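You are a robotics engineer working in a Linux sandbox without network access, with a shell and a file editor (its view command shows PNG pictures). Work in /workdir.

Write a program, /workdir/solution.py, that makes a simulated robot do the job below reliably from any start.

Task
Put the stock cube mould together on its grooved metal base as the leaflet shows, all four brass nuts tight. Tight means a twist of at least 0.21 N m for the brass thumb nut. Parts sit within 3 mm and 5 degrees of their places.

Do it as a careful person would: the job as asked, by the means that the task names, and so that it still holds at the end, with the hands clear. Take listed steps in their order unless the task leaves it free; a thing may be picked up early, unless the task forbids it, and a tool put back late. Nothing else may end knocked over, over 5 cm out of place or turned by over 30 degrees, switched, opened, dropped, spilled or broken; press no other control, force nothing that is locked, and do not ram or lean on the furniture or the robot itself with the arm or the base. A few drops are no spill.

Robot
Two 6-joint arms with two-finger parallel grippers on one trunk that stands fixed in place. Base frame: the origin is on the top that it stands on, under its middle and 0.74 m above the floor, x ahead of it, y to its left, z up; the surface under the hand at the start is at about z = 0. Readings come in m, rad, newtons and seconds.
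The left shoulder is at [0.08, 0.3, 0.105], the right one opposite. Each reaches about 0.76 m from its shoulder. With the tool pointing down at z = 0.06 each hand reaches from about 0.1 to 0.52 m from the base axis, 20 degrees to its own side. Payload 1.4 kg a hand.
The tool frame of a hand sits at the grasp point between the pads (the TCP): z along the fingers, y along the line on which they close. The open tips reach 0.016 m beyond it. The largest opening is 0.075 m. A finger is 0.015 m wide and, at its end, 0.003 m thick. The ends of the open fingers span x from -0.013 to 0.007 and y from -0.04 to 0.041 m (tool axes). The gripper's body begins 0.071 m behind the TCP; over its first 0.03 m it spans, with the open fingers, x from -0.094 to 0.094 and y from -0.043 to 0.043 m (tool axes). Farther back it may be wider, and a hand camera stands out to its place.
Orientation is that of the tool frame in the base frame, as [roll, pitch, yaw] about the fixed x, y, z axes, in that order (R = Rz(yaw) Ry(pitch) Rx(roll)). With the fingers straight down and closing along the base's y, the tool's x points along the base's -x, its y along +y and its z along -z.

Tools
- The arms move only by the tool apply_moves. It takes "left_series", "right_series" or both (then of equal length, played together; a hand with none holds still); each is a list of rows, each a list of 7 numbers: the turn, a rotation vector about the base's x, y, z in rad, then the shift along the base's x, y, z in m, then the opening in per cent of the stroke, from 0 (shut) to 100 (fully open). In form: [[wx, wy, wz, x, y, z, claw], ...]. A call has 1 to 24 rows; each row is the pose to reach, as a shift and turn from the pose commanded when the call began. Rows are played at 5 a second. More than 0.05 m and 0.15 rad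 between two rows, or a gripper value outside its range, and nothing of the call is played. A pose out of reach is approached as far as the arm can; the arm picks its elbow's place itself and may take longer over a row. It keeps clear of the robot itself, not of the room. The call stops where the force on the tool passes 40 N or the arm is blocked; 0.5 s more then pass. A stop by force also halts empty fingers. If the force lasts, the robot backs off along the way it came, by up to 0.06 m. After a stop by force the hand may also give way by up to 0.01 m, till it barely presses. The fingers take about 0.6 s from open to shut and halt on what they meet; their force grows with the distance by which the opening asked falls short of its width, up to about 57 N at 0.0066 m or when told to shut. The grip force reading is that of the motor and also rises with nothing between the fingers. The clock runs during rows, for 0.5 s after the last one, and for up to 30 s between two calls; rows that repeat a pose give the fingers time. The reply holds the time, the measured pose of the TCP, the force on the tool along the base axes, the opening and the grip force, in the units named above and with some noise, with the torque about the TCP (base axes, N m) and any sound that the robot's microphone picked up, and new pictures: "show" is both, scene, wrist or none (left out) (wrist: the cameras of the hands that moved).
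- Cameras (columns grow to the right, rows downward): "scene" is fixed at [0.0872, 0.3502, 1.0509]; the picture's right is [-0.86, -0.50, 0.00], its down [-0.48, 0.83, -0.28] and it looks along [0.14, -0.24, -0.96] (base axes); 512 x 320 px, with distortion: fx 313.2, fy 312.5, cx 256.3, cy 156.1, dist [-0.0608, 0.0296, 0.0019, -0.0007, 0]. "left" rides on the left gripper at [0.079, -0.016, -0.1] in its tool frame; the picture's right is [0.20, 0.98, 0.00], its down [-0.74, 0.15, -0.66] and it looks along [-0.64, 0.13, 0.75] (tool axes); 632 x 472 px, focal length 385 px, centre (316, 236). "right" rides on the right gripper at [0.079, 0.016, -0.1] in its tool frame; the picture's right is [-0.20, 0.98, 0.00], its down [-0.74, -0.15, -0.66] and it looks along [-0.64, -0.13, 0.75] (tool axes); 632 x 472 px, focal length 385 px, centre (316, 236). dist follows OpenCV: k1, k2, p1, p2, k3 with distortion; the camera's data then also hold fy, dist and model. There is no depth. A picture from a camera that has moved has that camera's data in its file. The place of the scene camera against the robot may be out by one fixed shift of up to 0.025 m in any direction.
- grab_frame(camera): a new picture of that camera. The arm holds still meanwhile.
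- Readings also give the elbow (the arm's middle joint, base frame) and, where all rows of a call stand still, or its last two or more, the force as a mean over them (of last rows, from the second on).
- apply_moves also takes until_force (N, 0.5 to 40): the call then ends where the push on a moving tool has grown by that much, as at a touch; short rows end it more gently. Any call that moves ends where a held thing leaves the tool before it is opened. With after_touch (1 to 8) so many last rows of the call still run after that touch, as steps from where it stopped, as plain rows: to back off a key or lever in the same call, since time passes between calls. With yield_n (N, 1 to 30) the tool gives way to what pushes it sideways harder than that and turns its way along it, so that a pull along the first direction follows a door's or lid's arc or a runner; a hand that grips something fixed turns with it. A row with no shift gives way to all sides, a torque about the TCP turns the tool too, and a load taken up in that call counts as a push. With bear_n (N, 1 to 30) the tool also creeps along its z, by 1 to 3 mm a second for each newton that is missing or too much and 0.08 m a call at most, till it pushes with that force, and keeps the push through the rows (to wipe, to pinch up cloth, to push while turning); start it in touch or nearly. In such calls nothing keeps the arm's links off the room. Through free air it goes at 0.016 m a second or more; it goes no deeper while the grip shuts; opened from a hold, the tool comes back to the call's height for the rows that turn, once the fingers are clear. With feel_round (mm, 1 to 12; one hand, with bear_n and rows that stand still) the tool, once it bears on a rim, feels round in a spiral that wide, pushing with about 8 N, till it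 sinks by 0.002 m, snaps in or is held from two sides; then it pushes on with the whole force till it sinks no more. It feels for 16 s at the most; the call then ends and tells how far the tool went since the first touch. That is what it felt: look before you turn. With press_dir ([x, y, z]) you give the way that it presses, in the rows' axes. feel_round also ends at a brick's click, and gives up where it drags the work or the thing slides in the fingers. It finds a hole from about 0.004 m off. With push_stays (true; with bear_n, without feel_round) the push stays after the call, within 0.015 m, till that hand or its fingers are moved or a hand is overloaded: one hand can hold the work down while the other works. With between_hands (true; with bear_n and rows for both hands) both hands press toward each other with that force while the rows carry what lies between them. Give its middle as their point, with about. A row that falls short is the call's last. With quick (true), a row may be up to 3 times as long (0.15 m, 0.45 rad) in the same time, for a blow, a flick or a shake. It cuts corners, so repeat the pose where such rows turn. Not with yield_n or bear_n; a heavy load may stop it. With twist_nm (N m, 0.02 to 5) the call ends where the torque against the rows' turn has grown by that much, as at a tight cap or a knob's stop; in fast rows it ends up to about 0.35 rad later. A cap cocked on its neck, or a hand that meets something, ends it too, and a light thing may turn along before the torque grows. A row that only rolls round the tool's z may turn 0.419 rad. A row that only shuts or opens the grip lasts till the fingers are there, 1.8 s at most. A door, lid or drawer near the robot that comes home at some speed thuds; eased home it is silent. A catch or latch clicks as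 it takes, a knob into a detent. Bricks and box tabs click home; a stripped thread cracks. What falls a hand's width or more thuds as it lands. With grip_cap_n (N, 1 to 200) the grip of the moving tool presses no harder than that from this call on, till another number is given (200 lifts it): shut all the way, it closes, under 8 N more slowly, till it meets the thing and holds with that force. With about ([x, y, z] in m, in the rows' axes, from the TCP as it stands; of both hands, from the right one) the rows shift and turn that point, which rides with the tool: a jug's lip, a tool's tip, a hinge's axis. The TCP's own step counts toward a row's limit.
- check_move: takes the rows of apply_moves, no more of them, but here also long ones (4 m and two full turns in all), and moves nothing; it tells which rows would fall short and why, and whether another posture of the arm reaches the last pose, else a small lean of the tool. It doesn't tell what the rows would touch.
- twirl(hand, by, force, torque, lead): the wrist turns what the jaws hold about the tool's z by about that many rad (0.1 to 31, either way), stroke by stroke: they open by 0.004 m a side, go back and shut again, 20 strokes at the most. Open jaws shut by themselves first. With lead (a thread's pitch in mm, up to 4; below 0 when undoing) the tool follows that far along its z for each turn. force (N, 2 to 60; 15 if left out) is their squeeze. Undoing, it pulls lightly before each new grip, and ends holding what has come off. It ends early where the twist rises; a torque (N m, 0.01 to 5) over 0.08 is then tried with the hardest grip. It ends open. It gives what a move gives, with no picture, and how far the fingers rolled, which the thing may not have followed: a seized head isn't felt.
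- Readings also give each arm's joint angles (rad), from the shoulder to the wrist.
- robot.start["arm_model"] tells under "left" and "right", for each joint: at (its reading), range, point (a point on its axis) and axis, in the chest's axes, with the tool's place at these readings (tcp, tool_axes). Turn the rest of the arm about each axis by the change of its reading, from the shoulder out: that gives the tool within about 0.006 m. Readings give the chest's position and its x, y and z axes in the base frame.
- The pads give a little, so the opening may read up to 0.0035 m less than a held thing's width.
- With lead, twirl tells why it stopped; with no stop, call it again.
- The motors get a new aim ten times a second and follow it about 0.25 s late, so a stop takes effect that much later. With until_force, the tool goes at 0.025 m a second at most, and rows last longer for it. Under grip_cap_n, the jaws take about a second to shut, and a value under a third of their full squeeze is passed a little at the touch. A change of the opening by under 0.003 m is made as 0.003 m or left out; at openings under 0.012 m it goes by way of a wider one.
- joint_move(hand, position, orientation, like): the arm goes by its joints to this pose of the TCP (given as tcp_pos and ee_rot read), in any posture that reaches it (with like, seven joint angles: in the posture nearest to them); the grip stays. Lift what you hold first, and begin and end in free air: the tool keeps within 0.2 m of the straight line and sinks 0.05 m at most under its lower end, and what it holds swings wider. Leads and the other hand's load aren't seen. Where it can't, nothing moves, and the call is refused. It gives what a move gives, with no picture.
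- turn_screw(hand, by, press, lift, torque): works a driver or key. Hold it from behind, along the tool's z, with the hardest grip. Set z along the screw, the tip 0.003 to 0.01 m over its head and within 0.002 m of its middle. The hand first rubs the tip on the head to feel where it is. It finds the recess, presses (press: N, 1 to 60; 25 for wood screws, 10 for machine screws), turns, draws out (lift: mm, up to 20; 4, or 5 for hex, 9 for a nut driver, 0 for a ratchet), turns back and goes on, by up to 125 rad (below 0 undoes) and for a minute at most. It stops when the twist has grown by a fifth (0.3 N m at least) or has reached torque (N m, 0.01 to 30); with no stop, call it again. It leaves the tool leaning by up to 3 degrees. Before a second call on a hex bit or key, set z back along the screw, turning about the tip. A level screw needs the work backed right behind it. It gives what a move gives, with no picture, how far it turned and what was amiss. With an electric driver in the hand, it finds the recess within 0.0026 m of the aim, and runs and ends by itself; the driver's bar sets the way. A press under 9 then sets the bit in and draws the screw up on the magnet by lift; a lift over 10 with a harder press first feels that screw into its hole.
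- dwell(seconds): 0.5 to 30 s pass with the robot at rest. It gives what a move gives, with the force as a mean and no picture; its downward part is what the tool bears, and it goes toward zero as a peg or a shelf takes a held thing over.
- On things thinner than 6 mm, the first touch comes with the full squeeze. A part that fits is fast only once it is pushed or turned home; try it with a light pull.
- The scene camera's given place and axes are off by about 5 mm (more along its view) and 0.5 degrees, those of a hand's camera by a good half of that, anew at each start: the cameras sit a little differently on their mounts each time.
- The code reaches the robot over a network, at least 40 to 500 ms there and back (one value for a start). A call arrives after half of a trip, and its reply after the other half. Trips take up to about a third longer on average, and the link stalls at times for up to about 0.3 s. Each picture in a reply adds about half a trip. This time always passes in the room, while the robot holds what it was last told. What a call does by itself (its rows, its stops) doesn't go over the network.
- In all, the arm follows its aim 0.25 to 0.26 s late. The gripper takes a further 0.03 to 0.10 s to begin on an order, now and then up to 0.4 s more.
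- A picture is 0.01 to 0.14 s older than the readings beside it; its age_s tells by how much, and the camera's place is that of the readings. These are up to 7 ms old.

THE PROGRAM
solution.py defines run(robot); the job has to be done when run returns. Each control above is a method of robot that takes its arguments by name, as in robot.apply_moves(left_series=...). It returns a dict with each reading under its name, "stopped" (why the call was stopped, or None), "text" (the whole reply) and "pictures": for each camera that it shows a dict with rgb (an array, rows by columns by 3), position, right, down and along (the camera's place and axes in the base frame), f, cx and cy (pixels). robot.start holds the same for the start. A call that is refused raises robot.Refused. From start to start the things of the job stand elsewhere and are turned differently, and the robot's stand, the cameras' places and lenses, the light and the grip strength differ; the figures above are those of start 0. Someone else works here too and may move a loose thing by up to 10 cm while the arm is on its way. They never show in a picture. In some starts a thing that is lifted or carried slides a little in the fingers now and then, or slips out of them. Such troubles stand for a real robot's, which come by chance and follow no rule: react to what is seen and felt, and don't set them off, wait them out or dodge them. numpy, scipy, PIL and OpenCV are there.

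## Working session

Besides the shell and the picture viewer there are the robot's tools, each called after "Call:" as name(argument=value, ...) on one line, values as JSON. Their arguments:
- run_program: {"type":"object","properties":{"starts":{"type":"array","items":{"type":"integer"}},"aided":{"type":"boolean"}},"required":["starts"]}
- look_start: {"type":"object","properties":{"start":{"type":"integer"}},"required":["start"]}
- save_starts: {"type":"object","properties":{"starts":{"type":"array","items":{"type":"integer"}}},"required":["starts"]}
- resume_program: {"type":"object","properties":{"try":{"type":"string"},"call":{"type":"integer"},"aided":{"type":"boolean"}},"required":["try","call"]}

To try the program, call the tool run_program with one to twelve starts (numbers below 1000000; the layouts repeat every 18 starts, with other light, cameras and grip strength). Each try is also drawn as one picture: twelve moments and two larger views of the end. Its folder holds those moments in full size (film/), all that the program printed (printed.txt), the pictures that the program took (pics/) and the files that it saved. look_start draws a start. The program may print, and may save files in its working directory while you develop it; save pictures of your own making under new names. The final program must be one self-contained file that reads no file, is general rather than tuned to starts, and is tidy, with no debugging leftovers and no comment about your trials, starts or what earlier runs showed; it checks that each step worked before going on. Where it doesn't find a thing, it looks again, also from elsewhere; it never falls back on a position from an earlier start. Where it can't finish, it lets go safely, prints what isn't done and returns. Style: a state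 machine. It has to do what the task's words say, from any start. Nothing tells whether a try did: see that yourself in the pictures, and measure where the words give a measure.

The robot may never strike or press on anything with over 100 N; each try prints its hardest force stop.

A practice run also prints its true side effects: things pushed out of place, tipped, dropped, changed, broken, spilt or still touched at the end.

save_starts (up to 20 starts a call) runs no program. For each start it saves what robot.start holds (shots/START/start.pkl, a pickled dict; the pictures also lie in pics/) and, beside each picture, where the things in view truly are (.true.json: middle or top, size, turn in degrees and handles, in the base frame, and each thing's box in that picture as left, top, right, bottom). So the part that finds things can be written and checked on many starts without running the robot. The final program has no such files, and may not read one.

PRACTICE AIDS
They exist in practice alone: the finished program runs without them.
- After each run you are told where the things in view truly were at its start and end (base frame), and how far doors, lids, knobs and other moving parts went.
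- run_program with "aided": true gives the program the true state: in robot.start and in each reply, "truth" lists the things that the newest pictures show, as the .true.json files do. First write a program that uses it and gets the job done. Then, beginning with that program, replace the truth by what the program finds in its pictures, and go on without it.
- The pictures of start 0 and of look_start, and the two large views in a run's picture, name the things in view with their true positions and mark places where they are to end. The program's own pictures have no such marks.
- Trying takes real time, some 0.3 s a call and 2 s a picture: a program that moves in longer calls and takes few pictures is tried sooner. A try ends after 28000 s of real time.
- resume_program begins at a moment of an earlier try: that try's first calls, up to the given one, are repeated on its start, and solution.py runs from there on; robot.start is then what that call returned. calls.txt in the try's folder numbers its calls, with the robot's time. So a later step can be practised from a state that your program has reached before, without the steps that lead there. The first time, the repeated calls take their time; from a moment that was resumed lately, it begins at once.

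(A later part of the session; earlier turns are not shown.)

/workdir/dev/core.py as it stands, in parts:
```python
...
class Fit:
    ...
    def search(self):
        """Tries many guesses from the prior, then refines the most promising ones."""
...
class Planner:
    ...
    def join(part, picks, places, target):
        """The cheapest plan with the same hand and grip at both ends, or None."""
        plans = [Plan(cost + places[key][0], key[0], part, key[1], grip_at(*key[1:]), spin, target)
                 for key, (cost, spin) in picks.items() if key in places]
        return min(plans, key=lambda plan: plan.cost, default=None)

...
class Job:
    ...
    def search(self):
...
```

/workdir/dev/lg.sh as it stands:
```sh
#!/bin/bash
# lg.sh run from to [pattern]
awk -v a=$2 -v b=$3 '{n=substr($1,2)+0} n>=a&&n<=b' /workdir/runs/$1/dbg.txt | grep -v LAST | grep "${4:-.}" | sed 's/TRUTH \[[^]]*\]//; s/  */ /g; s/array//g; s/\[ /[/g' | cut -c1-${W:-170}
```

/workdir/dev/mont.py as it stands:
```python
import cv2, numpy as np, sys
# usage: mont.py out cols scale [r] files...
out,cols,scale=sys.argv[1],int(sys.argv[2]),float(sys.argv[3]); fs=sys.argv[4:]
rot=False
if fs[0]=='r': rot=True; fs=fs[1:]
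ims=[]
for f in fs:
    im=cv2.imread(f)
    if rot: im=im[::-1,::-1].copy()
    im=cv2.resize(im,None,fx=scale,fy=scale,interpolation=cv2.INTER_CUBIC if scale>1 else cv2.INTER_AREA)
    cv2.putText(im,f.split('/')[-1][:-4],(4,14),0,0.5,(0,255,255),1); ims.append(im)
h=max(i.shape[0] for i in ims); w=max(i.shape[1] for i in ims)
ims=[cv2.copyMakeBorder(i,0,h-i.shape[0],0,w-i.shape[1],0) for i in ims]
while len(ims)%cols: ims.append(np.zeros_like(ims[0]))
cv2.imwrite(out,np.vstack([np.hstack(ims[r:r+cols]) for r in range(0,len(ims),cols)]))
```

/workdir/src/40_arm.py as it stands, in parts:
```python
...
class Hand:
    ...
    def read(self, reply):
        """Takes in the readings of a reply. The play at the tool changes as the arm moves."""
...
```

View /tmp/a.png

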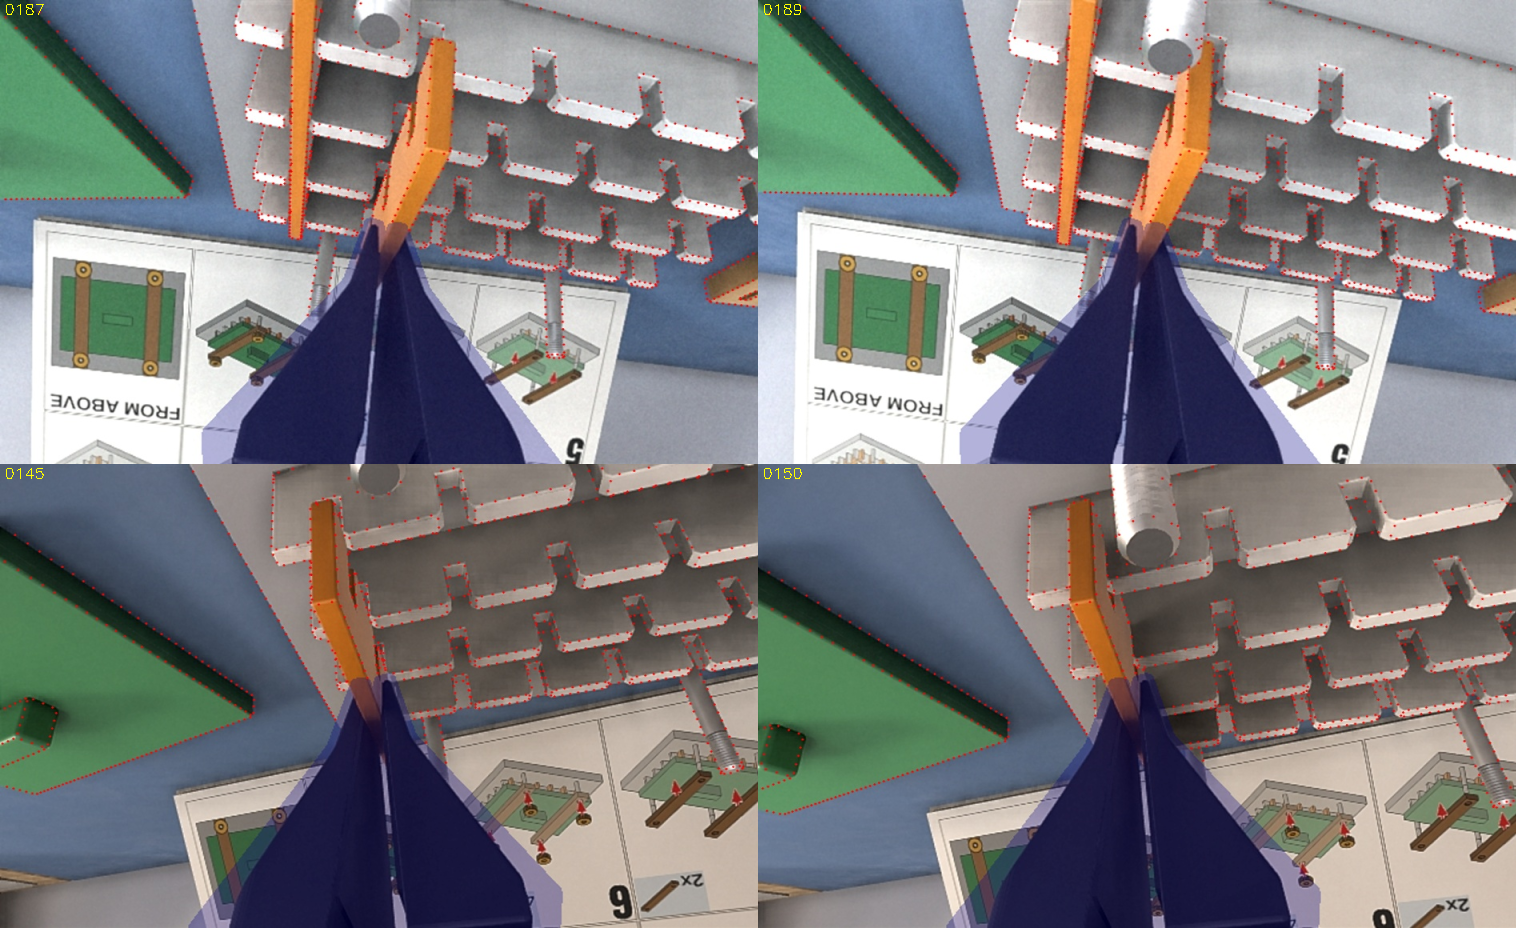

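```bash
cd /workdir && python3 dev/mont.py /tmp/a.png 2 0.8 runs/020_start7/ov/0{157,163,165,171}.jpg; dev/lg.sh 020_start7 141 182 "obs\|settle" | cut -c1-140
```

```text
[141] obs r OK c76:0.94 0.4s F [-3.7 -2.5 -1.2] op 4.2
[143] obs r OK b692:0.86 c76:0.83 0.6s F [-0.1 0. 1.1] op 4.2
[145] obs r OK b644:0.86 c76:0.86 0.5s F [-1.4 0.7 1.4] op 4.2
[147] settle 2 [-0.3 -0.7 0.6 -0.7 -1.2 -2.8]
[148] obs r OK b649:0.86 c76:0.86 0.5s F [1.4 0.6 0.9] op 4.2
[150] obs r OK b605:0.83 c65:0.84 0.7s F [-0.1 0.6 1.1] op 4.2
[152] settle 2 [0.1 -0.5 1.3 -2.1 5.1 -4.3]
[153] obs r OK b606:0.78 c63:0.83 | b605:0.78 c63:0.84 0.6s F [1.6 -0.3 0.2] op 4.2
[156] settle 3 [0.1 -0.4 1.5 -3.1 3.7 -4.3]
[157] obs r OK b606:0.80 c62:0.84 1.0s F [1.2 0.4 -0.4] op 4.2
[160] settle 3 [0.1 -0.4 1.6 -2.9 2.9 -4.5]
[163] obs r OK b538:0.67 c60:0.86 | b536:0.67 c58:0.87 | b538:0.67 c54:0.90 | b533:0.67 c56:0.86 | b535:0.67 c60:0.86 1.9s F [-1. -0.6 5. ] 
[165] obs r OK b637:0.50 c76:0.79 | b637:0.50 c76:0.81 | b638:0.50 c76:0.87 | b637:0.50 c76:0.79 | b635:0.50 c76:0.79 2.7s F [1. 0.7 -1.4] o
[166] settle 1 [0.4 -0.3 -0.2 1.9 2.4 0.5]
[167] obs r OK b642:0.52 c76:0.80 | b641:0.51 c76:0.81 | b644:0.52 c76:0.88 | b641:0.52 c76:0.80 | b641:0.52 c76:0.80 1.9s F [-1.7 0.7 -0.7]
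[170] settle 3 [1.7 0.6 -0.4 1.6 0.7 6.3]
[171] obs r OK b656:0.64 c77:0.94 | b657:0.65 c77:0.94 | b656:0.64 c77:0.94 | b658:0.65 c77:0.94 | b657:0.65 c77:0.94 1.9s F [1.9 -0.5 1.2] 
[172] settle 1 [-1. 0.3 -0.2 -1.7 8.6 5.4]
[174] obs r OK b629:0.62 c73:0.94 | b629:0.62 c73:0.95 | b626:0.62 c75:0.93 | b627:0.62 c73:0.94 | b628:0.62 c73:0.94 1.5s F [-0.5 -0.1 1.3]
[175] settle 1 [-0.3 0.3 -1.4 -2.5 3.9 -1.4]
[176] obs r OK b629:0.62 c72:0.94 | b629:0.62 c71:0.94 | b628:0.62 c71:0.94 | b629:0.62 c72:0.94 | b629:0.62 c72:0.94 1.3s F [0.8 -0.3 1.4] 
[179] obs r OK b565:0.62 c60:0.94 | b565:0.62 c60:0.94 | b564:0.62 c61:0.92 | b565:0.62 c61:0.94 | b566:0.62 c61:0.94 2.0s F [-1.6 0.2 7.1] 
[181] obs r OK b637:0.63 c77:0.93 | b633:0.63 c77:0.94 | b636:0.63 c78:0.94 | b637:0.63 c77:0.93 | b633:0.62 c77:0.93 1.8s F [0.2 0.5 -2.5] 
```

View /tmp/a.png

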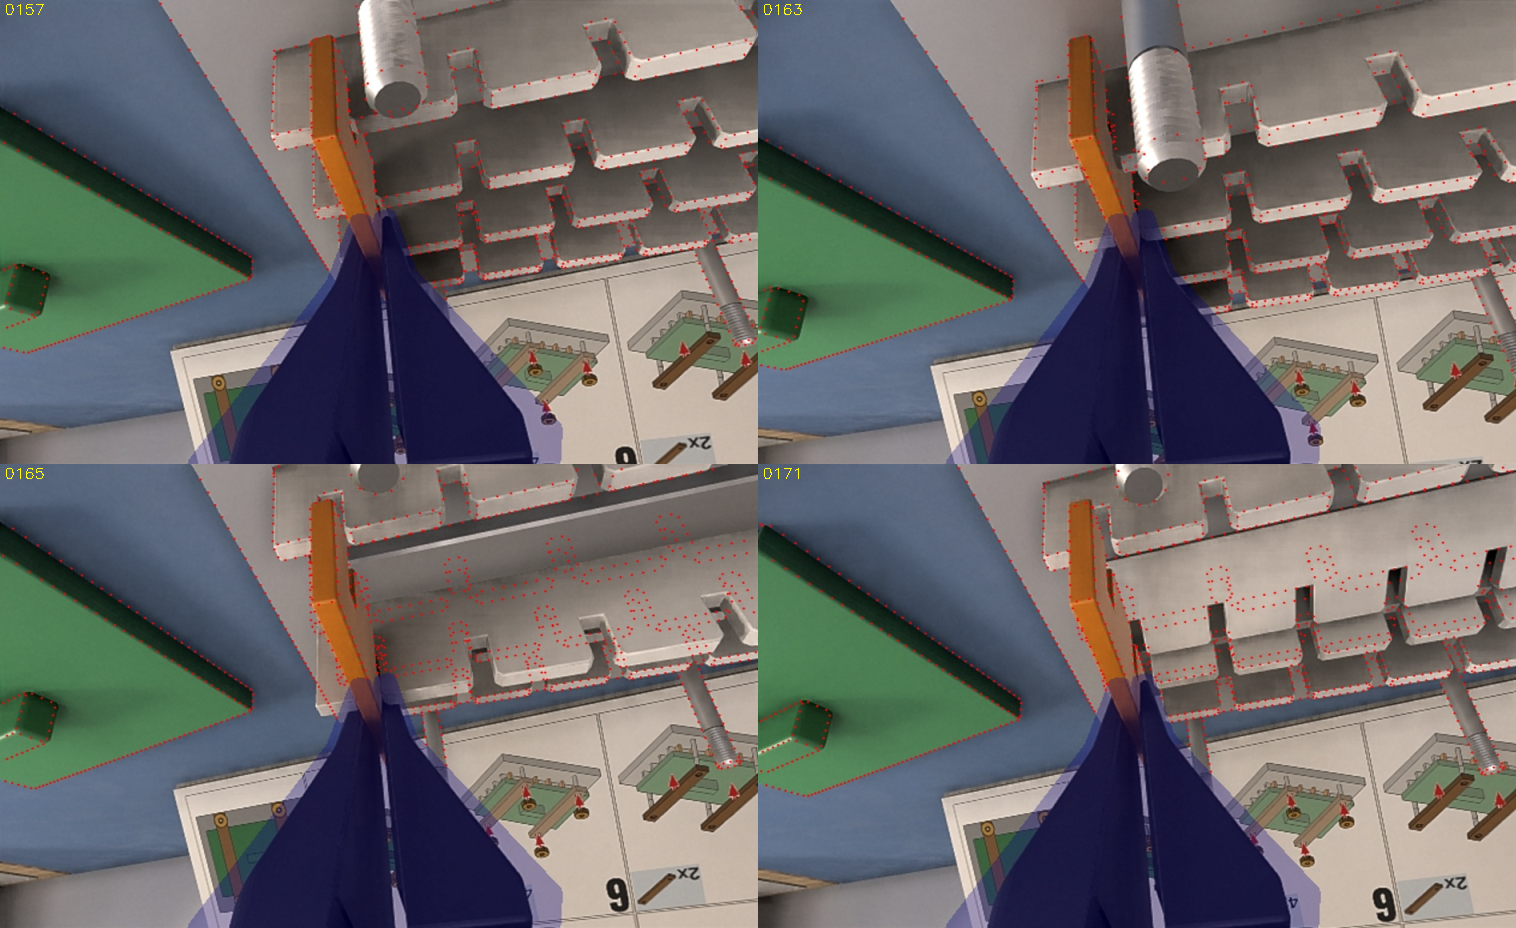

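```bash
cd /workdir && n=$(grep "SETBACK the base" runs/020_start5/dbg.txt | head -1 | tr -d '[' | cut -d] -f1); dev/lg.sh 020_start5 $((n-9)) $((n+12)) "PLAN\|obs\|rel\|SETB\|confirm\|STATE" | cut -c1-170; grep PLAN runs/020_start8/dbg.txt | tail -1; python3 dev/mont.py /tmp/a.png 2 0.8 $(ls runs/020_start5/ov/*.jpg | awk -v n=$n '{k=substr($0,length($0)-7,4)+0} k<n' | tail -4)
cat > dev/ins.py <<'E'
import sys,re,glob,collections
for kind in ('long slat','cross slat','lid','bar','nut'):
  out=collections.defaultdict(list)
  for f in sorted(sum((glob.glob(f'/workdir/runs/{p}*/dbg.txt') for p in sys.argv[1:]),[])):
    for blk in open(f).read().split('] PLAN ')[1:]:
        h=blk.split('\n')[0]
        if f"'{kind}#" not in h or 'STATE place' not in blk: continue
        tilt=re.search(r"'tilt', (\S+),",h).group(1); b=blk.split('STATE place',1)[1].split('STATE inspect')[0]
        out[tilt].append(len(re.findall(r'\] +trace',b)))
  print(kind,{k:''.join(str(min(9,x)) for x in v) for k,v in sorted(out.items())})
E
python3 dev/ins.py 019 020
```

```text
[300] obs l OK l94:0.89 0.4s F [-3. 2.1 -3.1] op 15.6
[300] STATE place 1499s
[302] obs l OK b30:0.82 l94:0.84 0.1s F [2.4 0.4 -0.6] op 15.6
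[302] rel [-43.5 -54.4 55.5 2.4 -7.3 -5.3] inbase [-44. -55.5 114. ] yaw -88.0 tilt 1 [0.095, 0.134]
[304] obs l OK b189:0.87 l94:0.76 | b181:0.88 l95:0.81 0.6s F [0. -0.4 -1.2] op 15.6
[304] rel [-41.9 53.6 53.3 11.5 -3.1 1.2] inbase [-43.2 52.5 112. ] yaw -88.0 tilt 1 [0.093, 0.132]
[306] obs l FAIL b13:0.70 l94:0.81 | b11:0.81 l94:0.87 0.5s F [2.2 0.7 -0.8] op 15.6
[306] rel [0.5 -0.6 43.1 5.1 0.1 -3.3] inbase [-0. -1. 102.] yaw -88.0 tilt 1 [0.083, 0.121]
[307] obs l OK l94:0.81 0.1s F [1.9 -0.3 -0.4] op 15.6
[307] rel [0.1 -0.7 42.7 5.6 -0.2 -1.8] inbase [-0. -1. 102.] yaw -88.0 tilt 1 [0.083, 0.121]
[307] SETBACK the base isn't where it was
[307] STATE recover 1515s
[309] STATE choose 1517s
[309] STATE search 1517s
[313] SETBACK the left arm was stopped: row 12 (row 12: the arm would meet the robot's body; short by 0.004 m and 0.017 rad)
[313] STATE recover 1533s
[315] STATE choose 1535s
[315] STATE search 1535s
[317] SETBACK the left arm was stopped: row 2 (row 2: the arm would meet the robot's body; short by 0.014 m and 0.035 rad)
[317] STATE recover 1537s
[319] STATE choose 1539s
[319] STATE search 1539s
[268] PLAN (3.52, 'left', 'long slat#13', 'tilt', 0.4, array([36.2,  0. , 34.7]), 'RELAY', array([  0., -45.,   7.])) 14.6s
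long slat {'0.0': '11111111111711111111111121111111111111', '0.1': '1111111', '0.2': '121111', '0.3': '111', '0.4': '10', '0.5': '111'}
cross slat {'0.1': '1111111111111111111121111111212112111', '0.2': '1111122211211111', '0.3': '12', '0.4': '22119', '0.5': '2421', '0.6': '22229'}
lid {'0.0': '111', '0.1': '1', '0.2': '1', '0.3': '11', '0.4': '10', '0.5': '3', '0.6': '1'}
bar {'0.0': '19201', '0.1': '211212', '0.2': '121', '0.3': '101', '0.4': '8112', '0.6': '2'}
nut {'0.0': '1111311111111111111111', '0.1': '1', '0.2': '1', '0.3': '1311', '0.4': '111', '0.5': '1122', '0.6': '212'}
```

View /tmp/a.png

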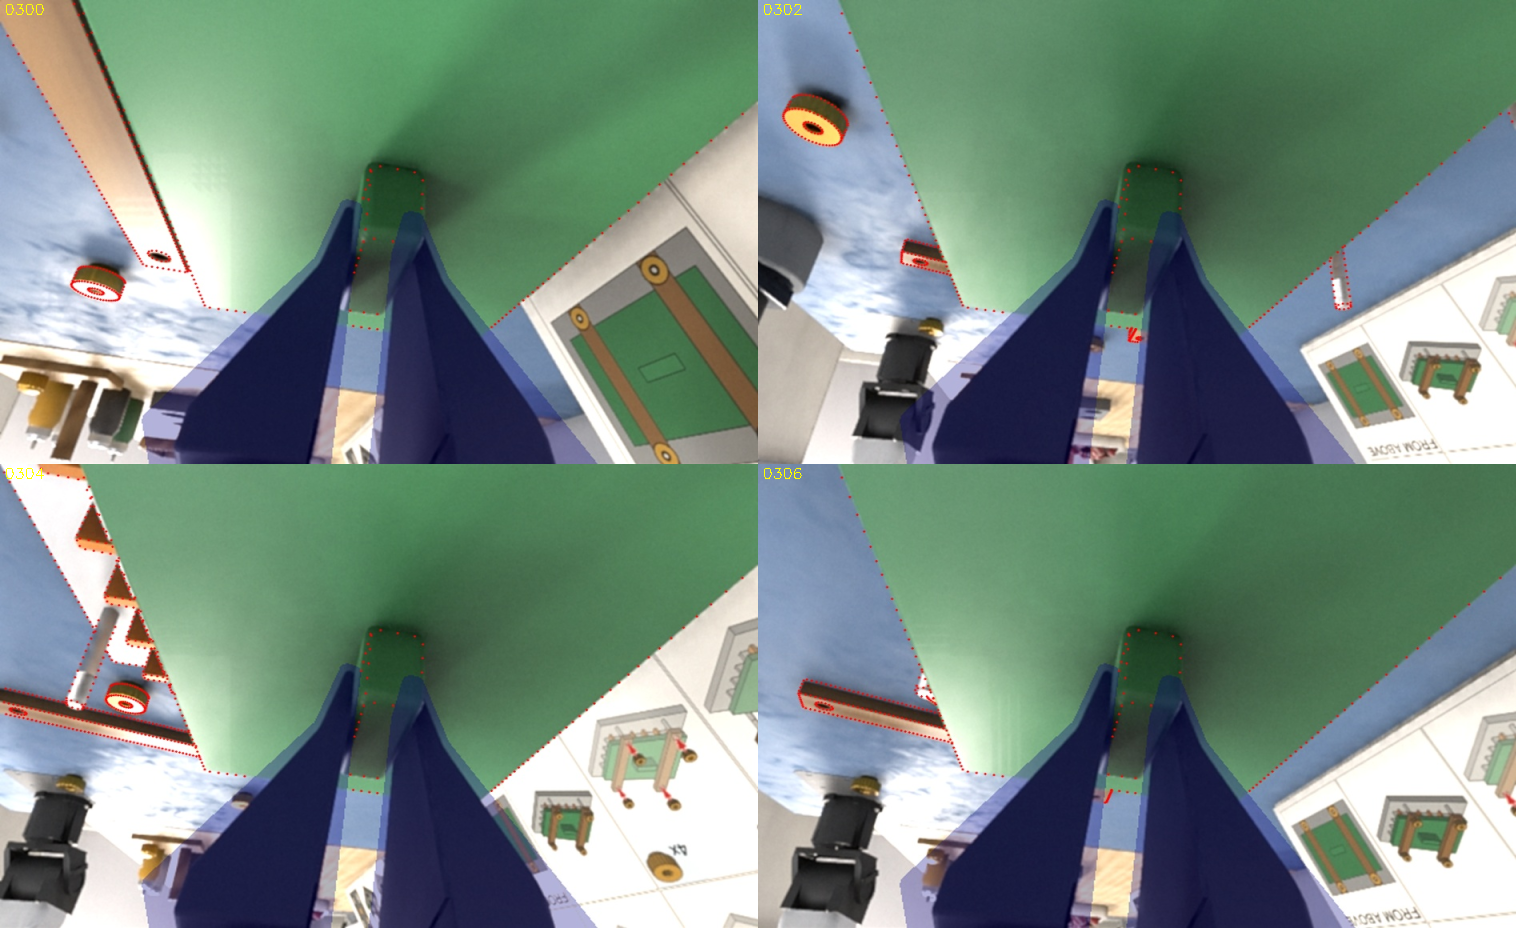

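```bash
cd /workdir; wc -l src/*; cat src/00_head.py src/10_shapes.py src/20_picture.py
```

```text
  110 src/00_head.py
  239 src/10_shapes.py
  117 src/20_picture.py
  340 src/30_belief.py
  343 src/40_arm.py
  124 src/50_table.py
  133 src/60_plan.py
  416 src/70_bench.py
  161 src/80_job.py
 1983 total
"""Puts the stock cube mould together: long slats, cross slats, lid, clamp bars, thumb nuts.

The arms are soft and their readings are off, so every part is steered by the hand cameras. Edge
models of the parts are fitted to the pictures, and one Kalman filter keeps the poses of all parts
together with the errors of the arms and the cameras. The job itself is the state machine in Job.
"""
import collections
import itertools

import cv2
import numpy as np
from scipy.spatial.transform import Rotation

SIDES = ("left", "right")
EX, EY, EZ = np.eye(3)


class Setback(Exception):
    """A step did not work out."""


# ----------------------------------------------------------------------------------------------
# Poses (4 x 4 matrices) and twists (shift first, then turn)
# ----------------------------------------------------------------------------------------------

def skew(v):
    return np.array([[0, -v[2], v[1]], [v[2], 0, -v[0]], [-v[1], v[0], 0]])


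def turn(w):
    angle = np.sqrt(w[0] ** 2 + w[1] ** 2 + w[2] ** 2)
    if angle < 1e-12:
        return np.eye(3)
    k = skew(w) / angle
    return np.eye(3) + np.sin(angle) * k + (1 - np.cos(angle)) * k @ k


def turn_of(R):
    v = 0.5 * np.array([R[2, 1] - R[1, 2], R[0, 2] - R[2, 0], R[1, 0] - R[0, 1]])
    sine, cosine = np.linalg.norm(v), (np.trace(R) - 1) / 2
    if cosine < -0.9:
        return Rotation.from_matrix(R).as_rotvec()
    return v if sine < 1e-9 else v * np.arctan2(sine, cosine) / sine


def pose(R, p):
    T = np.eye(4)
    T[:3, :3], T[:3, 3] = R, p
    return T


def inverse(T):
    return pose(T[:3, :3].T, -T[:3, :3].T @ T[:3, 3])


def flat(x=0.0, y=0.0, z=0.0, yaw=0.0):
    return pose(turn(EZ * yaw), (x, y, z))


def step(twist):
    return pose(turn(twist[3:]), twist[:3])


def twist_of(T):
    return np.r_[T[:3, 3], turn_of(T[:3, :3])]


def adjoint(T):
    A = np.zeros((6, 6))
    A[:3, :3] = A[3:, 3:] = T[:3, :3]
    A[:3, 3:] = skew(T[:3, 3]) @ T[:3, :3]
    return A


def apply(T, points):
    return np.asarray(points) @ T[:3, :3].T + T[:3, 3]


def shifted(T, shift):
    return pose(T[:3, :3], T[:3, 3] + shift)


def raised(T, height):
    return shifted(T, EZ * height)


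def yaw_of(T):
    return np.arctan2(-T[0, 1], T[1, 1])


def wrap(angle, period=2 * np.pi):
    return (angle + period / 2) % period - period / 2


def tool_down(point, yaw=0.0, tilt=0.0):
    """Fingers down with the camera looking along yaw; tilt leans the wrist back toward the camera."""
    return pose(turn(EZ * yaw) @ turn(-EY * tilt) @ np.diag([-1.0, 1.0, -1.0]), point)


def tilt_of(T):
    return np.arccos(np.clip(T[2, 2], -1, 1))


def apart(A, B):
    return np.linalg.norm(A[:2, 3] - B[:2, 3])


def orthonormal(R):
    u, _, vt = np.linalg.svd(R)
    return u @ vt


# ----------------------------------------------------------------------------------------------
# Models of the parts: x along the part, z up, origin in the middle of the underside
# ----------------------------------------------------------------------------------------------

TABLE, GREY, GREEN, WOOD, ORANGE, BRASS, DARK = range(7)
PITCH = 0.030
SLAT = 0.0025
BASE_TOP = 0.020
GROOVE_FLOOR = 0.012
GRID_TOP = 0.048
LID_SKIRT, LID_TOP = 0.007, 0.013
BAR_FLOOR = GRID_TOP - LID_SKIRT + LID_TOP
BAR_TOP = BAR_FLOOR + 0.012
STUD_X, STUD_Y, STUD_TOP = 0.060, 0.080, 0.078
RACK_FLOOR, RACK_TOP = 0.007, 0.0155
NUT_RADIUS, NUT_COLLAR, NUT_HEIGHT = 0.0134, 0.006, 0.016
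FINGER_TIP = 0.016


class Shape:
    """Points on a part's edges and the boxes that fill it.

    A row of edges holds the point, the edge's direction, the normals of the two faces that meet
    there and a weight. Posts are upright cylinders, whose outline depends on the eye.
    """

    def __init__(self, size=None, colour=GREY, spacing=0.004):
        self.size, self.colour, self.spacing = size, colour, spacing
        self.edges = np.zeros((0, 13))
        self.solids = np.zeros((0, 2, 3))
        self.posts = []

    def edge(self, a, b, face, other=None, weight=1.0):
        a, b = np.array(a, float), np.array(b, float)
        length = np.linalg.norm(b - a)
        count = max(1, round(length / self.spacing))
        along = (np.arange(count)[:, None] + 0.5) / count
        rest = np.r_[(b - a) / length, face, face if other is None else other, weight]
        self.edges = np.vstack([self.edges, np.hstack([a + along * (b - a), np.tile(rest, (count, 1))])])

    def solid(self, low, high):
        self.solids = np.concatenate([self.solids, [[low, high]]])

    def box(self, low, high, foot=0.3, weight=1.0):
        self.solid(low, high)
        ends, axes = np.array([low, high], float), np.eye(3)
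        for k, u, v in itertools.product(range(3), (0, 1), (0, 1)):
            i, j = (k + 1) % 3, (k + 2) % 3
            a = ends[0].copy()
            a[i], a[j] = ends[u, i], ends[v, j]
            b = a.copy()
            b[k] = ends[1, k]
            share = foot if k != 2 and a[2] == ends[0, 2] else 1.0
            if share:
                self.edge(a, b, axes[i] * (2 * u - 1), axes[j] * (2 * v - 1), weight * share)

    def slot(self, half_length, y, half_width, z, weight=1.0):
        for sign in (-1, 1):
            side = y + sign * half_width
            self.edge((-half_length, side, z), (half_length, side, z), EZ, weight=weight)
            end = sign * half_length
            self.edge((end, y - half_width, z), (end, y + half_width, z), EZ, weight=2 * weight)

    def ring(self, x, y, z, radius, count, rim=True, face=EZ, weight=1.0):
        angle = np.arange(count) * 2 * np.pi / count
        out = np.c_[np.cos(angle), np.sin(angle), 0 * angle]
        faces = np.tile(face, (count, 1))
        rows = np.c_[(x, y, z) + radius * out, np.cross(EZ, out), faces, out if rim else faces, np.full(count, weight)]
        self.edges = np.vstack([self.edges, rows])

    def post(self, x, y, radius, low, high):
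        self.posts.append((x, y, radius, low, high))
        for a, b in ((0.92, 0.38), (0.7, 0.7), (0.38, 0.92))[(0 if radius > 0.01 else 1):(3 if radius > 0.01 else 2)]:
            self.solid((x - a * radius, y - b * radius, low), (x + a * radius, y + b * radius, high))

    def facing(self, eye):
        """The edge rows that are turned toward an eye (given in the part's frame)."""
        sight = eye - self.edges[:, :3]
        sight /= np.linalg.norm(sight, axis=1)[:, None]
        cosine = np.maximum((sight * self.edges[:, 6:9]).sum(1), (sight * self.edges[:, 9:12]).sum(1))
        rows = [self.edges[cosine > 0.03]]
        for x, y, radius, low, high in self.posts:
            dx, dy = eye[0] - x, eye[1] - y
            if np.hypot(dx, dy) > 1.2 * radius:
                z = np.arange(low + 0.002, high - 0.001, self.spacing)
                for sign in (-1, 1):
                    angle = np.arctan2(dy, dx) + sign * np.arccos(radius / np.hypot(dx, dy))
                    row = np.tile(np.r_[x + radius * np.cos(angle), y + radius * np.sin(angle), 0, EZ, EZ, EZ, 1], (len(z), 1))
                    row[:, 2] = z
                    rows.append(row)
        return np.vstack(rows)

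    def hides(self, points, eye):
        """Which points (in the part's frame) it hides from the eye."""
        if not len(self.solids) or not len(points):
            return np.zeros(len(points), bool)
        ray = eye - points
        ray = np.where(np.abs(ray) < 1e-9, 1e-9, ray)[:, None]
        one = (self.solids[None, :, 0] + 0.0003 - points[:, None]) / ray
        two = (self.solids[None, :, 1] - 0.0003 - points[:, None]) / ray
        enter, leave = np.minimum(one, two).max(2), np.maximum(one, two).min(2)
        return ((leave > np.maximum(enter, 0.004)) & (enter < 1)).any(1)

    def outline(self):
        """Points on the edges of the box round the part."""
        length, width, height = self.size
        return np.array([(x, y, z) for x in np.linspace(-length / 2, length / 2, int(length / 0.025) + 2)
                         for y in np.linspace(-width / 2, width / 2, int(width / 0.025) + 2) for z in (0, height)])

    def gap(self, points):
        """How far points (in the part's frame) are from its boxes."""
        out = np.maximum(self.solids[None, :, 0] - points[:, None], points[:, None] - self.solids[None, :, 1])
        return (np.linalg.norm(np.maximum(out, 0), axis=2) + np.minimum(out.max(2), 0)).min(1)


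def base_shape():
    shape = Shape((0.22, 0.19, BASE_TOP))
    shape.box((-0.11, -0.095, 0), (0.11, 0.095, BASE_TOP), foot=0.15)
    for k in range(4):
        shape.slot(0.0905, (k - 1.5) * PITCH, 0.003, BASE_TOP, 0.7)
    for x, y in itertools.product((-STUD_X, STUD_X), (-STUD_Y, STUD_Y)):
        shape.post(x, y, 0.004, BASE_TOP + 0.006, STUD_TOP)
        shape.ring(x, y, STUD_TOP, 0.004, 10)
    return shape


def slat_shape(half_length, height, notches, upward, colour):
    """A slat with notches that open upward or downward."""
    shape = Shape((2 * half_length, 2 * SLAT, height), colour, 0.003)
    mouth, back = (height, 0.0) if upward else (0.0, height)
    out = EZ if upward else -EZ
    root, chamfer = mouth - 0.0145 * out[2], 0.0013
    centres = (np.arange(notches) - (notches - 1) / 2) * PITCH
    marks = np.r_[-half_length, np.c_[centres - 0.003, centres + 0.003].ravel(), half_length]
    shape.solid((-half_length, -SLAT, min(root, back)), (half_length, SLAT, max(root, back)))
    for a, b in zip(marks[::2], marks[1::2]):
        inner = root - 0.001 * out[2]
        shape.solid((a, -SLAT, min(inner, mouth)), (b, SLAT, max(inner, mouth)))
        cut = [chamfer * (abs(x) < half_length) for x in (a, b)]
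        for side in (-1, 1):
            shape.edge((a + cut[0], side * SLAT, mouth), (b - cut[1], side * SLAT, mouth), out, side * EY)
        for x, sign, c in ((a, -1, cut[0]), (b, 1, cut[1])):
            shape.edge((x - sign * c, -SLAT, mouth), (x - sign * c, SLAT, mouth), out, out if c else sign * EX)
            for side in (-1, 1):
                y = side * SLAT
                shape.edge((x, y, root if c else back), (x, y, mouth - c * out[2]), sign * EX, side * EY)
    for side in (-1, 1):
        y = side * SLAT
        shape.edge((-half_length, y, back), (half_length, y, back), -out, side * EY)
        shape.edge((side * half_length, -SLAT, back), (side * half_length, SLAT, back), -out, side * EX, 2.0)
        for x in centres:
            shape.edge((x - 0.003, y, root), (x + 0.003, y, root), out, side * EY)
    return shape


def rack_shape(half_length, half_width, slots, pitch, slot_length):
    shape = Shape((2 * half_length, 2 * half_width, RACK_TOP), WOOD)
    shape.box((-half_length, -half_width, 0), (half_length, half_width, RACK_TOP), foot=0.15)
    shape.slots = (np.arange(slots) - (slots - 1) / 2) * pitch
    for y in shape.slots:
        shape.slot(slot_length / 2 + 0.001, y, 0.0033, RACK_TOP, 0.3)
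    return shape


def lid_shape():
    shape = Shape((0.191, 0.131, LID_TOP), GREEN)
    shape.box((-0.0955, -0.0655, 0), (0.0955, 0.0655, LID_TOP - 0.0005))
    shape.box((-0.0228, -0.0067, LID_TOP), (0.0228, 0.0067, 0.0345), weight=0.7)
    return shape


def bar_shape():
    shape = Shape((0.19, 0.024, 0.012), WOOD, 0.003)
    shape.box((-0.095, -0.012, 0), (0.095, 0.012, 0.0118))
    for x in (-STUD_Y, STUD_Y):
        shape.ring(x, 0, 0.012, 0.0055, 14, rim=False, weight=0.7)
    return shape


def nut_shape():
    shape = Shape((2 * NUT_RADIUS, 2 * NUT_RADIUS, NUT_HEIGHT), BRASS, 0.002)
    shape.post(0, 0, NUT_RADIUS, NUT_COLLAR, NUT_HEIGHT)
    shape.solid((-0.007, -0.007, 0), (0.007, 0.007, NUT_COLLAR + 0.001))
    shape.ring(0, 0, NUT_HEIGHT, NUT_RADIUS, 48)
    shape.ring(0, 0, NUT_COLLAR, NUT_RADIUS, 48, face=-EZ, weight=0.5)
    shape.ring(0, 0, NUT_HEIGHT, 0.0043, 18, rim=False)
    return shape


# A finger's corners in tool axes, with y counted outward from its pad.
FINGER = dict(tip=(0.0056, 0.0001, 0.016), tip_out=(0.0059, 0.0027, 0.0159), knee=(0.0059, 0.0077, -0.0113),
              root_out=(0.0062, 0.0216, -0.045), root=(0.0057, 0.0026, -0.045), heel=(-0.0074, -0.0001, 0.0145),
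              back=(-0.0459, 0.0019, -0.03))


def finger_point(corner, side, opening):
    return np.array([corner[0], side * (opening / 2 + corner[1]), corner[2]])


def fingers_shape(opening):
    shape = Shape(colour=DARK, spacing=0.002)
    for side in (-1, 1):
        at = {name: finger_point(corner, side, opening) for name, corner in FINGER.items()}
        for a, b, face, weight in (("tip", "tip_out", EX, 3), ("tip_out", "knee", EX, 1), ("knee", "root_out", EX, 0.3),
                                   ("tip", "root", side * EY, 0.5), ("tip", "heel", -side * EY, 1),
                                   ("heel", "back", -side * EY, 0.5)):
            shape.edge(at[a], at[b], face, weight=weight)
    return shape


def finger_hulls(opening):
    """Convex pieces that cover both fingers as the hand's camera sees them."""
    point = [FINGER[name] for name in ("tip", "tip_out", "heel", "knee")]
    knee = [FINGER["knee"], (0.006, 0.001, -0.0113), (-0.031, 0.001, -0.0113), (-0.031, 0.0077, -0.0113)]
    root = [(0.007, 0.002, -0.062), (0.007, 0.03, -0.058), (-0.075, 0.002, -0.062), (-0.075, 0.03, -0.062)]
    return [np.array([finger_point(corner, side, opening) for corner in piece])
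            for side in (-1, 1) for piece in (point + knee, knee + root)]


def gripper_points(opening, camera):
    """Points on the outside of the fingers, the gripper's body and the camera, in tool axes."""
    points = []
    for z in np.r_[0.016:-0.02:-0.006, -0.03:-0.072:-0.01]:
        back = np.interp(-z, (-0.0145, 0.03, 0.071), (-0.0074, -0.046, -0.09))
        thick = np.interp(-z, (-0.016, 0.0113, 0.045), (0.003, 0.0077, 0.0216))
        for x in np.linspace(back, 0.006, int((0.006 - back) / 0.012) + 2):
            points += [(x, side * min(opening / 2 + y, 0.046), z) for side in (-1, 1) for y in (0, thick)]
    points += itertools.product(np.linspace(-0.094, 0.04, 8), np.linspace(-0.043, 0.043, 5), (-0.071,))
    points += itertools.product((-0.094, 0.04), (-0.043, 0, 0.043), (-0.1, -0.16))
    points += itertools.product((0.055, 0.08, 0.105), camera[1] + np.array([-0.023, 0, 0.023]), (-0.083, -0.13))
    return np.array(points)


SHAPES = {"base": base_shape(), "long rack": rack_shape(0.1003, 0.0602, 4, 0.030, 0.18),
          "cross rack": rack_shape(0.0705, 0.096, 6, 0.032, 0.12), "long slat": slat_shape(0.09, 0.036, 6, True, GREY),
          "cross slat": slat_shape(0.06, 0.028, 4, False, ORANGE), "lid": lid_shape(), "bar": bar_shape(),
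          "nut": nut_shape()}


# ----------------------------------------------------------------------------------------------
# Pictures: projection, edges and colours
# ----------------------------------------------------------------------------------------------

# Colours as log(red / green) and log(blue / green), with their spread.
COLOURS = {TABLE: (-0.18, 0.19, 0.07), GREY: (0.0, 0.0, 0.06), GREEN: (-0.50, -0.35, 0.16), WOOD: (0.26, -0.36, 0.13),
           ORANGE: (0.52, -0.92, 0.20), BRASS: (0.20, -0.78, 0.17)}


class Picture:
    def __init__(self, data):
        self.rgb = np.ascontiguousarray(data["rgb"])
        self.height, self.width = self.rgb.shape[:2]
        self.focal = np.array([data["f"], data.get("fy", data["f"])], float)
        self.centre = np.array([data["cx"], data["cy"]], float) - 0.5
        self.dist = None if data.get("dist") is None else np.array(data["dist"], float)
        self.place = pose(orthonormal(np.array([data["right"], data["down"], data["along"]], float).T), data["position"])
        self.log = np.log(cv2.GaussianBlur(self.rgb.astype(np.float32), (0, 0), 0.7) + 12)
        self.free = np.ones((self.height, self.width), np.uint8)
        self._colours = self._edge_maps = None

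    def pixels(self, points):
        xy = points[..., :2] / np.maximum(points[..., 2:], 1e-3)
        if self.dist is not None:
            k1, k2, p1, p2, k3 = self.dist[:5]
            x, y = xy[..., 0], xy[..., 1]
            r = np.minimum(x * x + y * y, 2.0)
            scale = 1 + r * (k1 + r * (k2 + r * k3))
            xy = np.stack([x * scale + 2 * p1 * x * y + p2 * (r + 2 * x * x),
                           y * scale + p1 * (r + 2 * y * y) + 2 * p2 * x * y], -1)
        return xy * self.focal + self.centre

    def lookup(self, image, pixels, outside=0):
        """Values of an image at these pixels."""
        u, v = np.clip(pixels[..., 0], -9, 9999).round().astype(int), np.clip(pixels[..., 1], -9, 9999).round().astype(int)
        inside = (u >= 2) & (v >= 2) & (u < self.width - 2) & (v < self.height - 2)
        values = image[v * inside, u * inside]
        return np.where(inside.reshape(inside.shape + (1,) * (image.ndim - 2)), values, outside)

    def block(self, points, margin):
        """Takes the outline of these points (camera axes) out of the picture."""
        hull = cv2.convexHull(np.clip(self.pixels(points), -3000, 3000).astype(np.int32))
        cv2.fillConvexPoly(self.free, hull, 0)
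        cv2.polylines(self.free, [hull], True, 0, 2 * margin)

    def project(self, points, directions):
        """Pixels of edge points (camera axes), the edges' normals there, and how little they are foreshortened."""
        pixels = self.pixels(points)
        along = self.pixels(points + 1e-4 * directions) - pixels
        length = np.linalg.norm(along, axis=1) + 1e-12
        return pixels, np.c_[-along[:, 1], along[:, 0]] / length[:, None], length * points[:, 2] / self.focal[0] / 1e-4

    def contrast(self, pixels, normals, reach):
        """How fast the picture changes across each model edge, at offsets half a pixel apart."""
        across = np.arange(-reach - 1, reach + 1.01, 0.5)
        line = (pixels[:, None] + across[None, :, None] * normals[:, None]).astype(np.float32)
        along = np.c_[normals[:, 1], -normals[:, 0]].astype(np.float32)[:, None]
        profile = sum(cv2.remap(self.log, line + shift * along, None, cv2.INTER_LINEAR, borderMode=cv2.BORDER_REPLICATE)
                      for shift in (-2, -1, 0, 1, 2)) / 5
        return np.sqrt(((profile[:, 2:] - profile[:, :-2]) ** 2).mean(2))

    def nearest(self, pixels, normals, reach):
        """For each model edge and each half pixel across it, the offset of the nearest picture edge and how clear it is."""
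        slope = self.contrast(pixels, normals, reach)
        middle, index = slope[:, 1:-1], np.arange(4 * reach + 1)
        peaks = (middle >= slope[:, :-2]) & (middle > slope[:, 2:]) & (middle > 0.016)
        before = np.maximum.accumulate(np.where(peaks, index, -999), 1)
        after = np.minimum.accumulate(np.where(peaks, index, 999)[:, ::-1], 1)[:, ::-1]
        best = np.where(index - before < after - index, before, after)
        return best / 2 - reach, np.clip((np.take_along_axis(middle, np.clip(best, 0, index[-1]), 1) - 0.006) / 0.022, 0, 1)

    def snap(self, pixels, normals, reach):
        """Looks across each model edge for a picture edge; gives its offset and how clear it is (0 to 1)."""
        slope = self.contrast(pixels, normals, reach)
        middle, offsets = slope[:, 1:-1], np.arange(-reach, reach + 0.01, 0.5)
        merit = np.minimum(middle, 0.05) ** 0.5 * middle ** 0.15 * np.exp(-0.5 * (offsets / (0.6 * reach)) ** 2)
        merit *= (middle >= slope[:, :-2]) & (middle > slope[:, 2:])
        row, best = np.arange(len(merit)), merit.argmax(1)
        before, peak, after = slope[row, best], slope[row, best + 1], slope[row, best + 2]
        offset = offsets[best] + 0.25 * np.clip((before - after) / np.minimum(before - 2 * peak + after, -1e-9), -1, 1)
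        return offset, np.where(merit[row, best] > 0, np.clip((peak - 0.006) / 0.022, 0, 1), 0)

    def edge_maps(self):
        """For 12 directions of the normal, the distance from each pixel to the nearest such edge."""
        if self._edge_maps is None:
            smooth = cv2.GaussianBlur(self.log, (0, 0), 1.0)
            gx, gy = cv2.Sobel(smooth, cv2.CV_32F, 1, 0) / 8, cv2.Sobel(smooth, cv2.CV_32F, 0, 1) / 8
            channel = (gx * gx + gy * gy).argmax(2)[..., None]
            gx, gy = (np.take_along_axis(g, channel, 2)[..., 0] for g in (gx, gy))
            edges = cv2.Canny((gx * 1e4).astype(np.int16), (gy * 1e4).astype(np.int16), 110, 190, L2gradient=True) > 0
            angle = np.arctan2(gy, gx)
            self._edge_maps = np.stack([
                cv2.distanceTransform((~(edges & (np.abs(wrap(angle - k * np.pi / 12, np.pi)) < 0.26))).astype(np.uint8),
                                      cv2.DIST_L2, 3) for k in range(12)], -1)
        return self._edge_maps

    def colours(self):
        """For each pixel, the shares of the colour classes; all zero where it can't be told."""
        if self._colours is None:
            log = np.log(cv2.GaussianBlur(self.rgb.astype(np.float32), (0, 0), 0.6) + 6)
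            chroma = np.stack([log[..., 0] - log[..., 1], log[..., 2] - log[..., 1]], -1)
            light = log.mean(2)
            table = np.array(COLOURS[TABLE][:2])
            cast, level = table, np.median(light)
            blue = (np.linalg.norm(chroma - table, axis=2) < 0.15) & (self.free > 0)
            if blue.mean() > 0.04:
                cast, level = np.median(chroma[blue], 0), np.median(light[blue])
            chroma -= np.clip(0.7 * (cast - table), -0.06, 0.06).astype(np.float32)
            cost = np.stack([np.linalg.norm(chroma - np.float32(c[:2]), axis=2) / c[2] for c in COLOURS.values()], -1)
            share = 1 / (1 + cost ** 2) ** 3
            share /= share.sum(2, keepdims=True)
            dark = np.clip((level - 0.25 - light) / 0.25, 0, 1) * (share[..., GREY] + 0.5 * share[..., TABLE])
            share = np.concatenate([share * (1 - dark[..., None]), dark[..., None]], 2)
            self._colours = (share * self.free[..., None]).astype(np.float32)
        return self._colours
```

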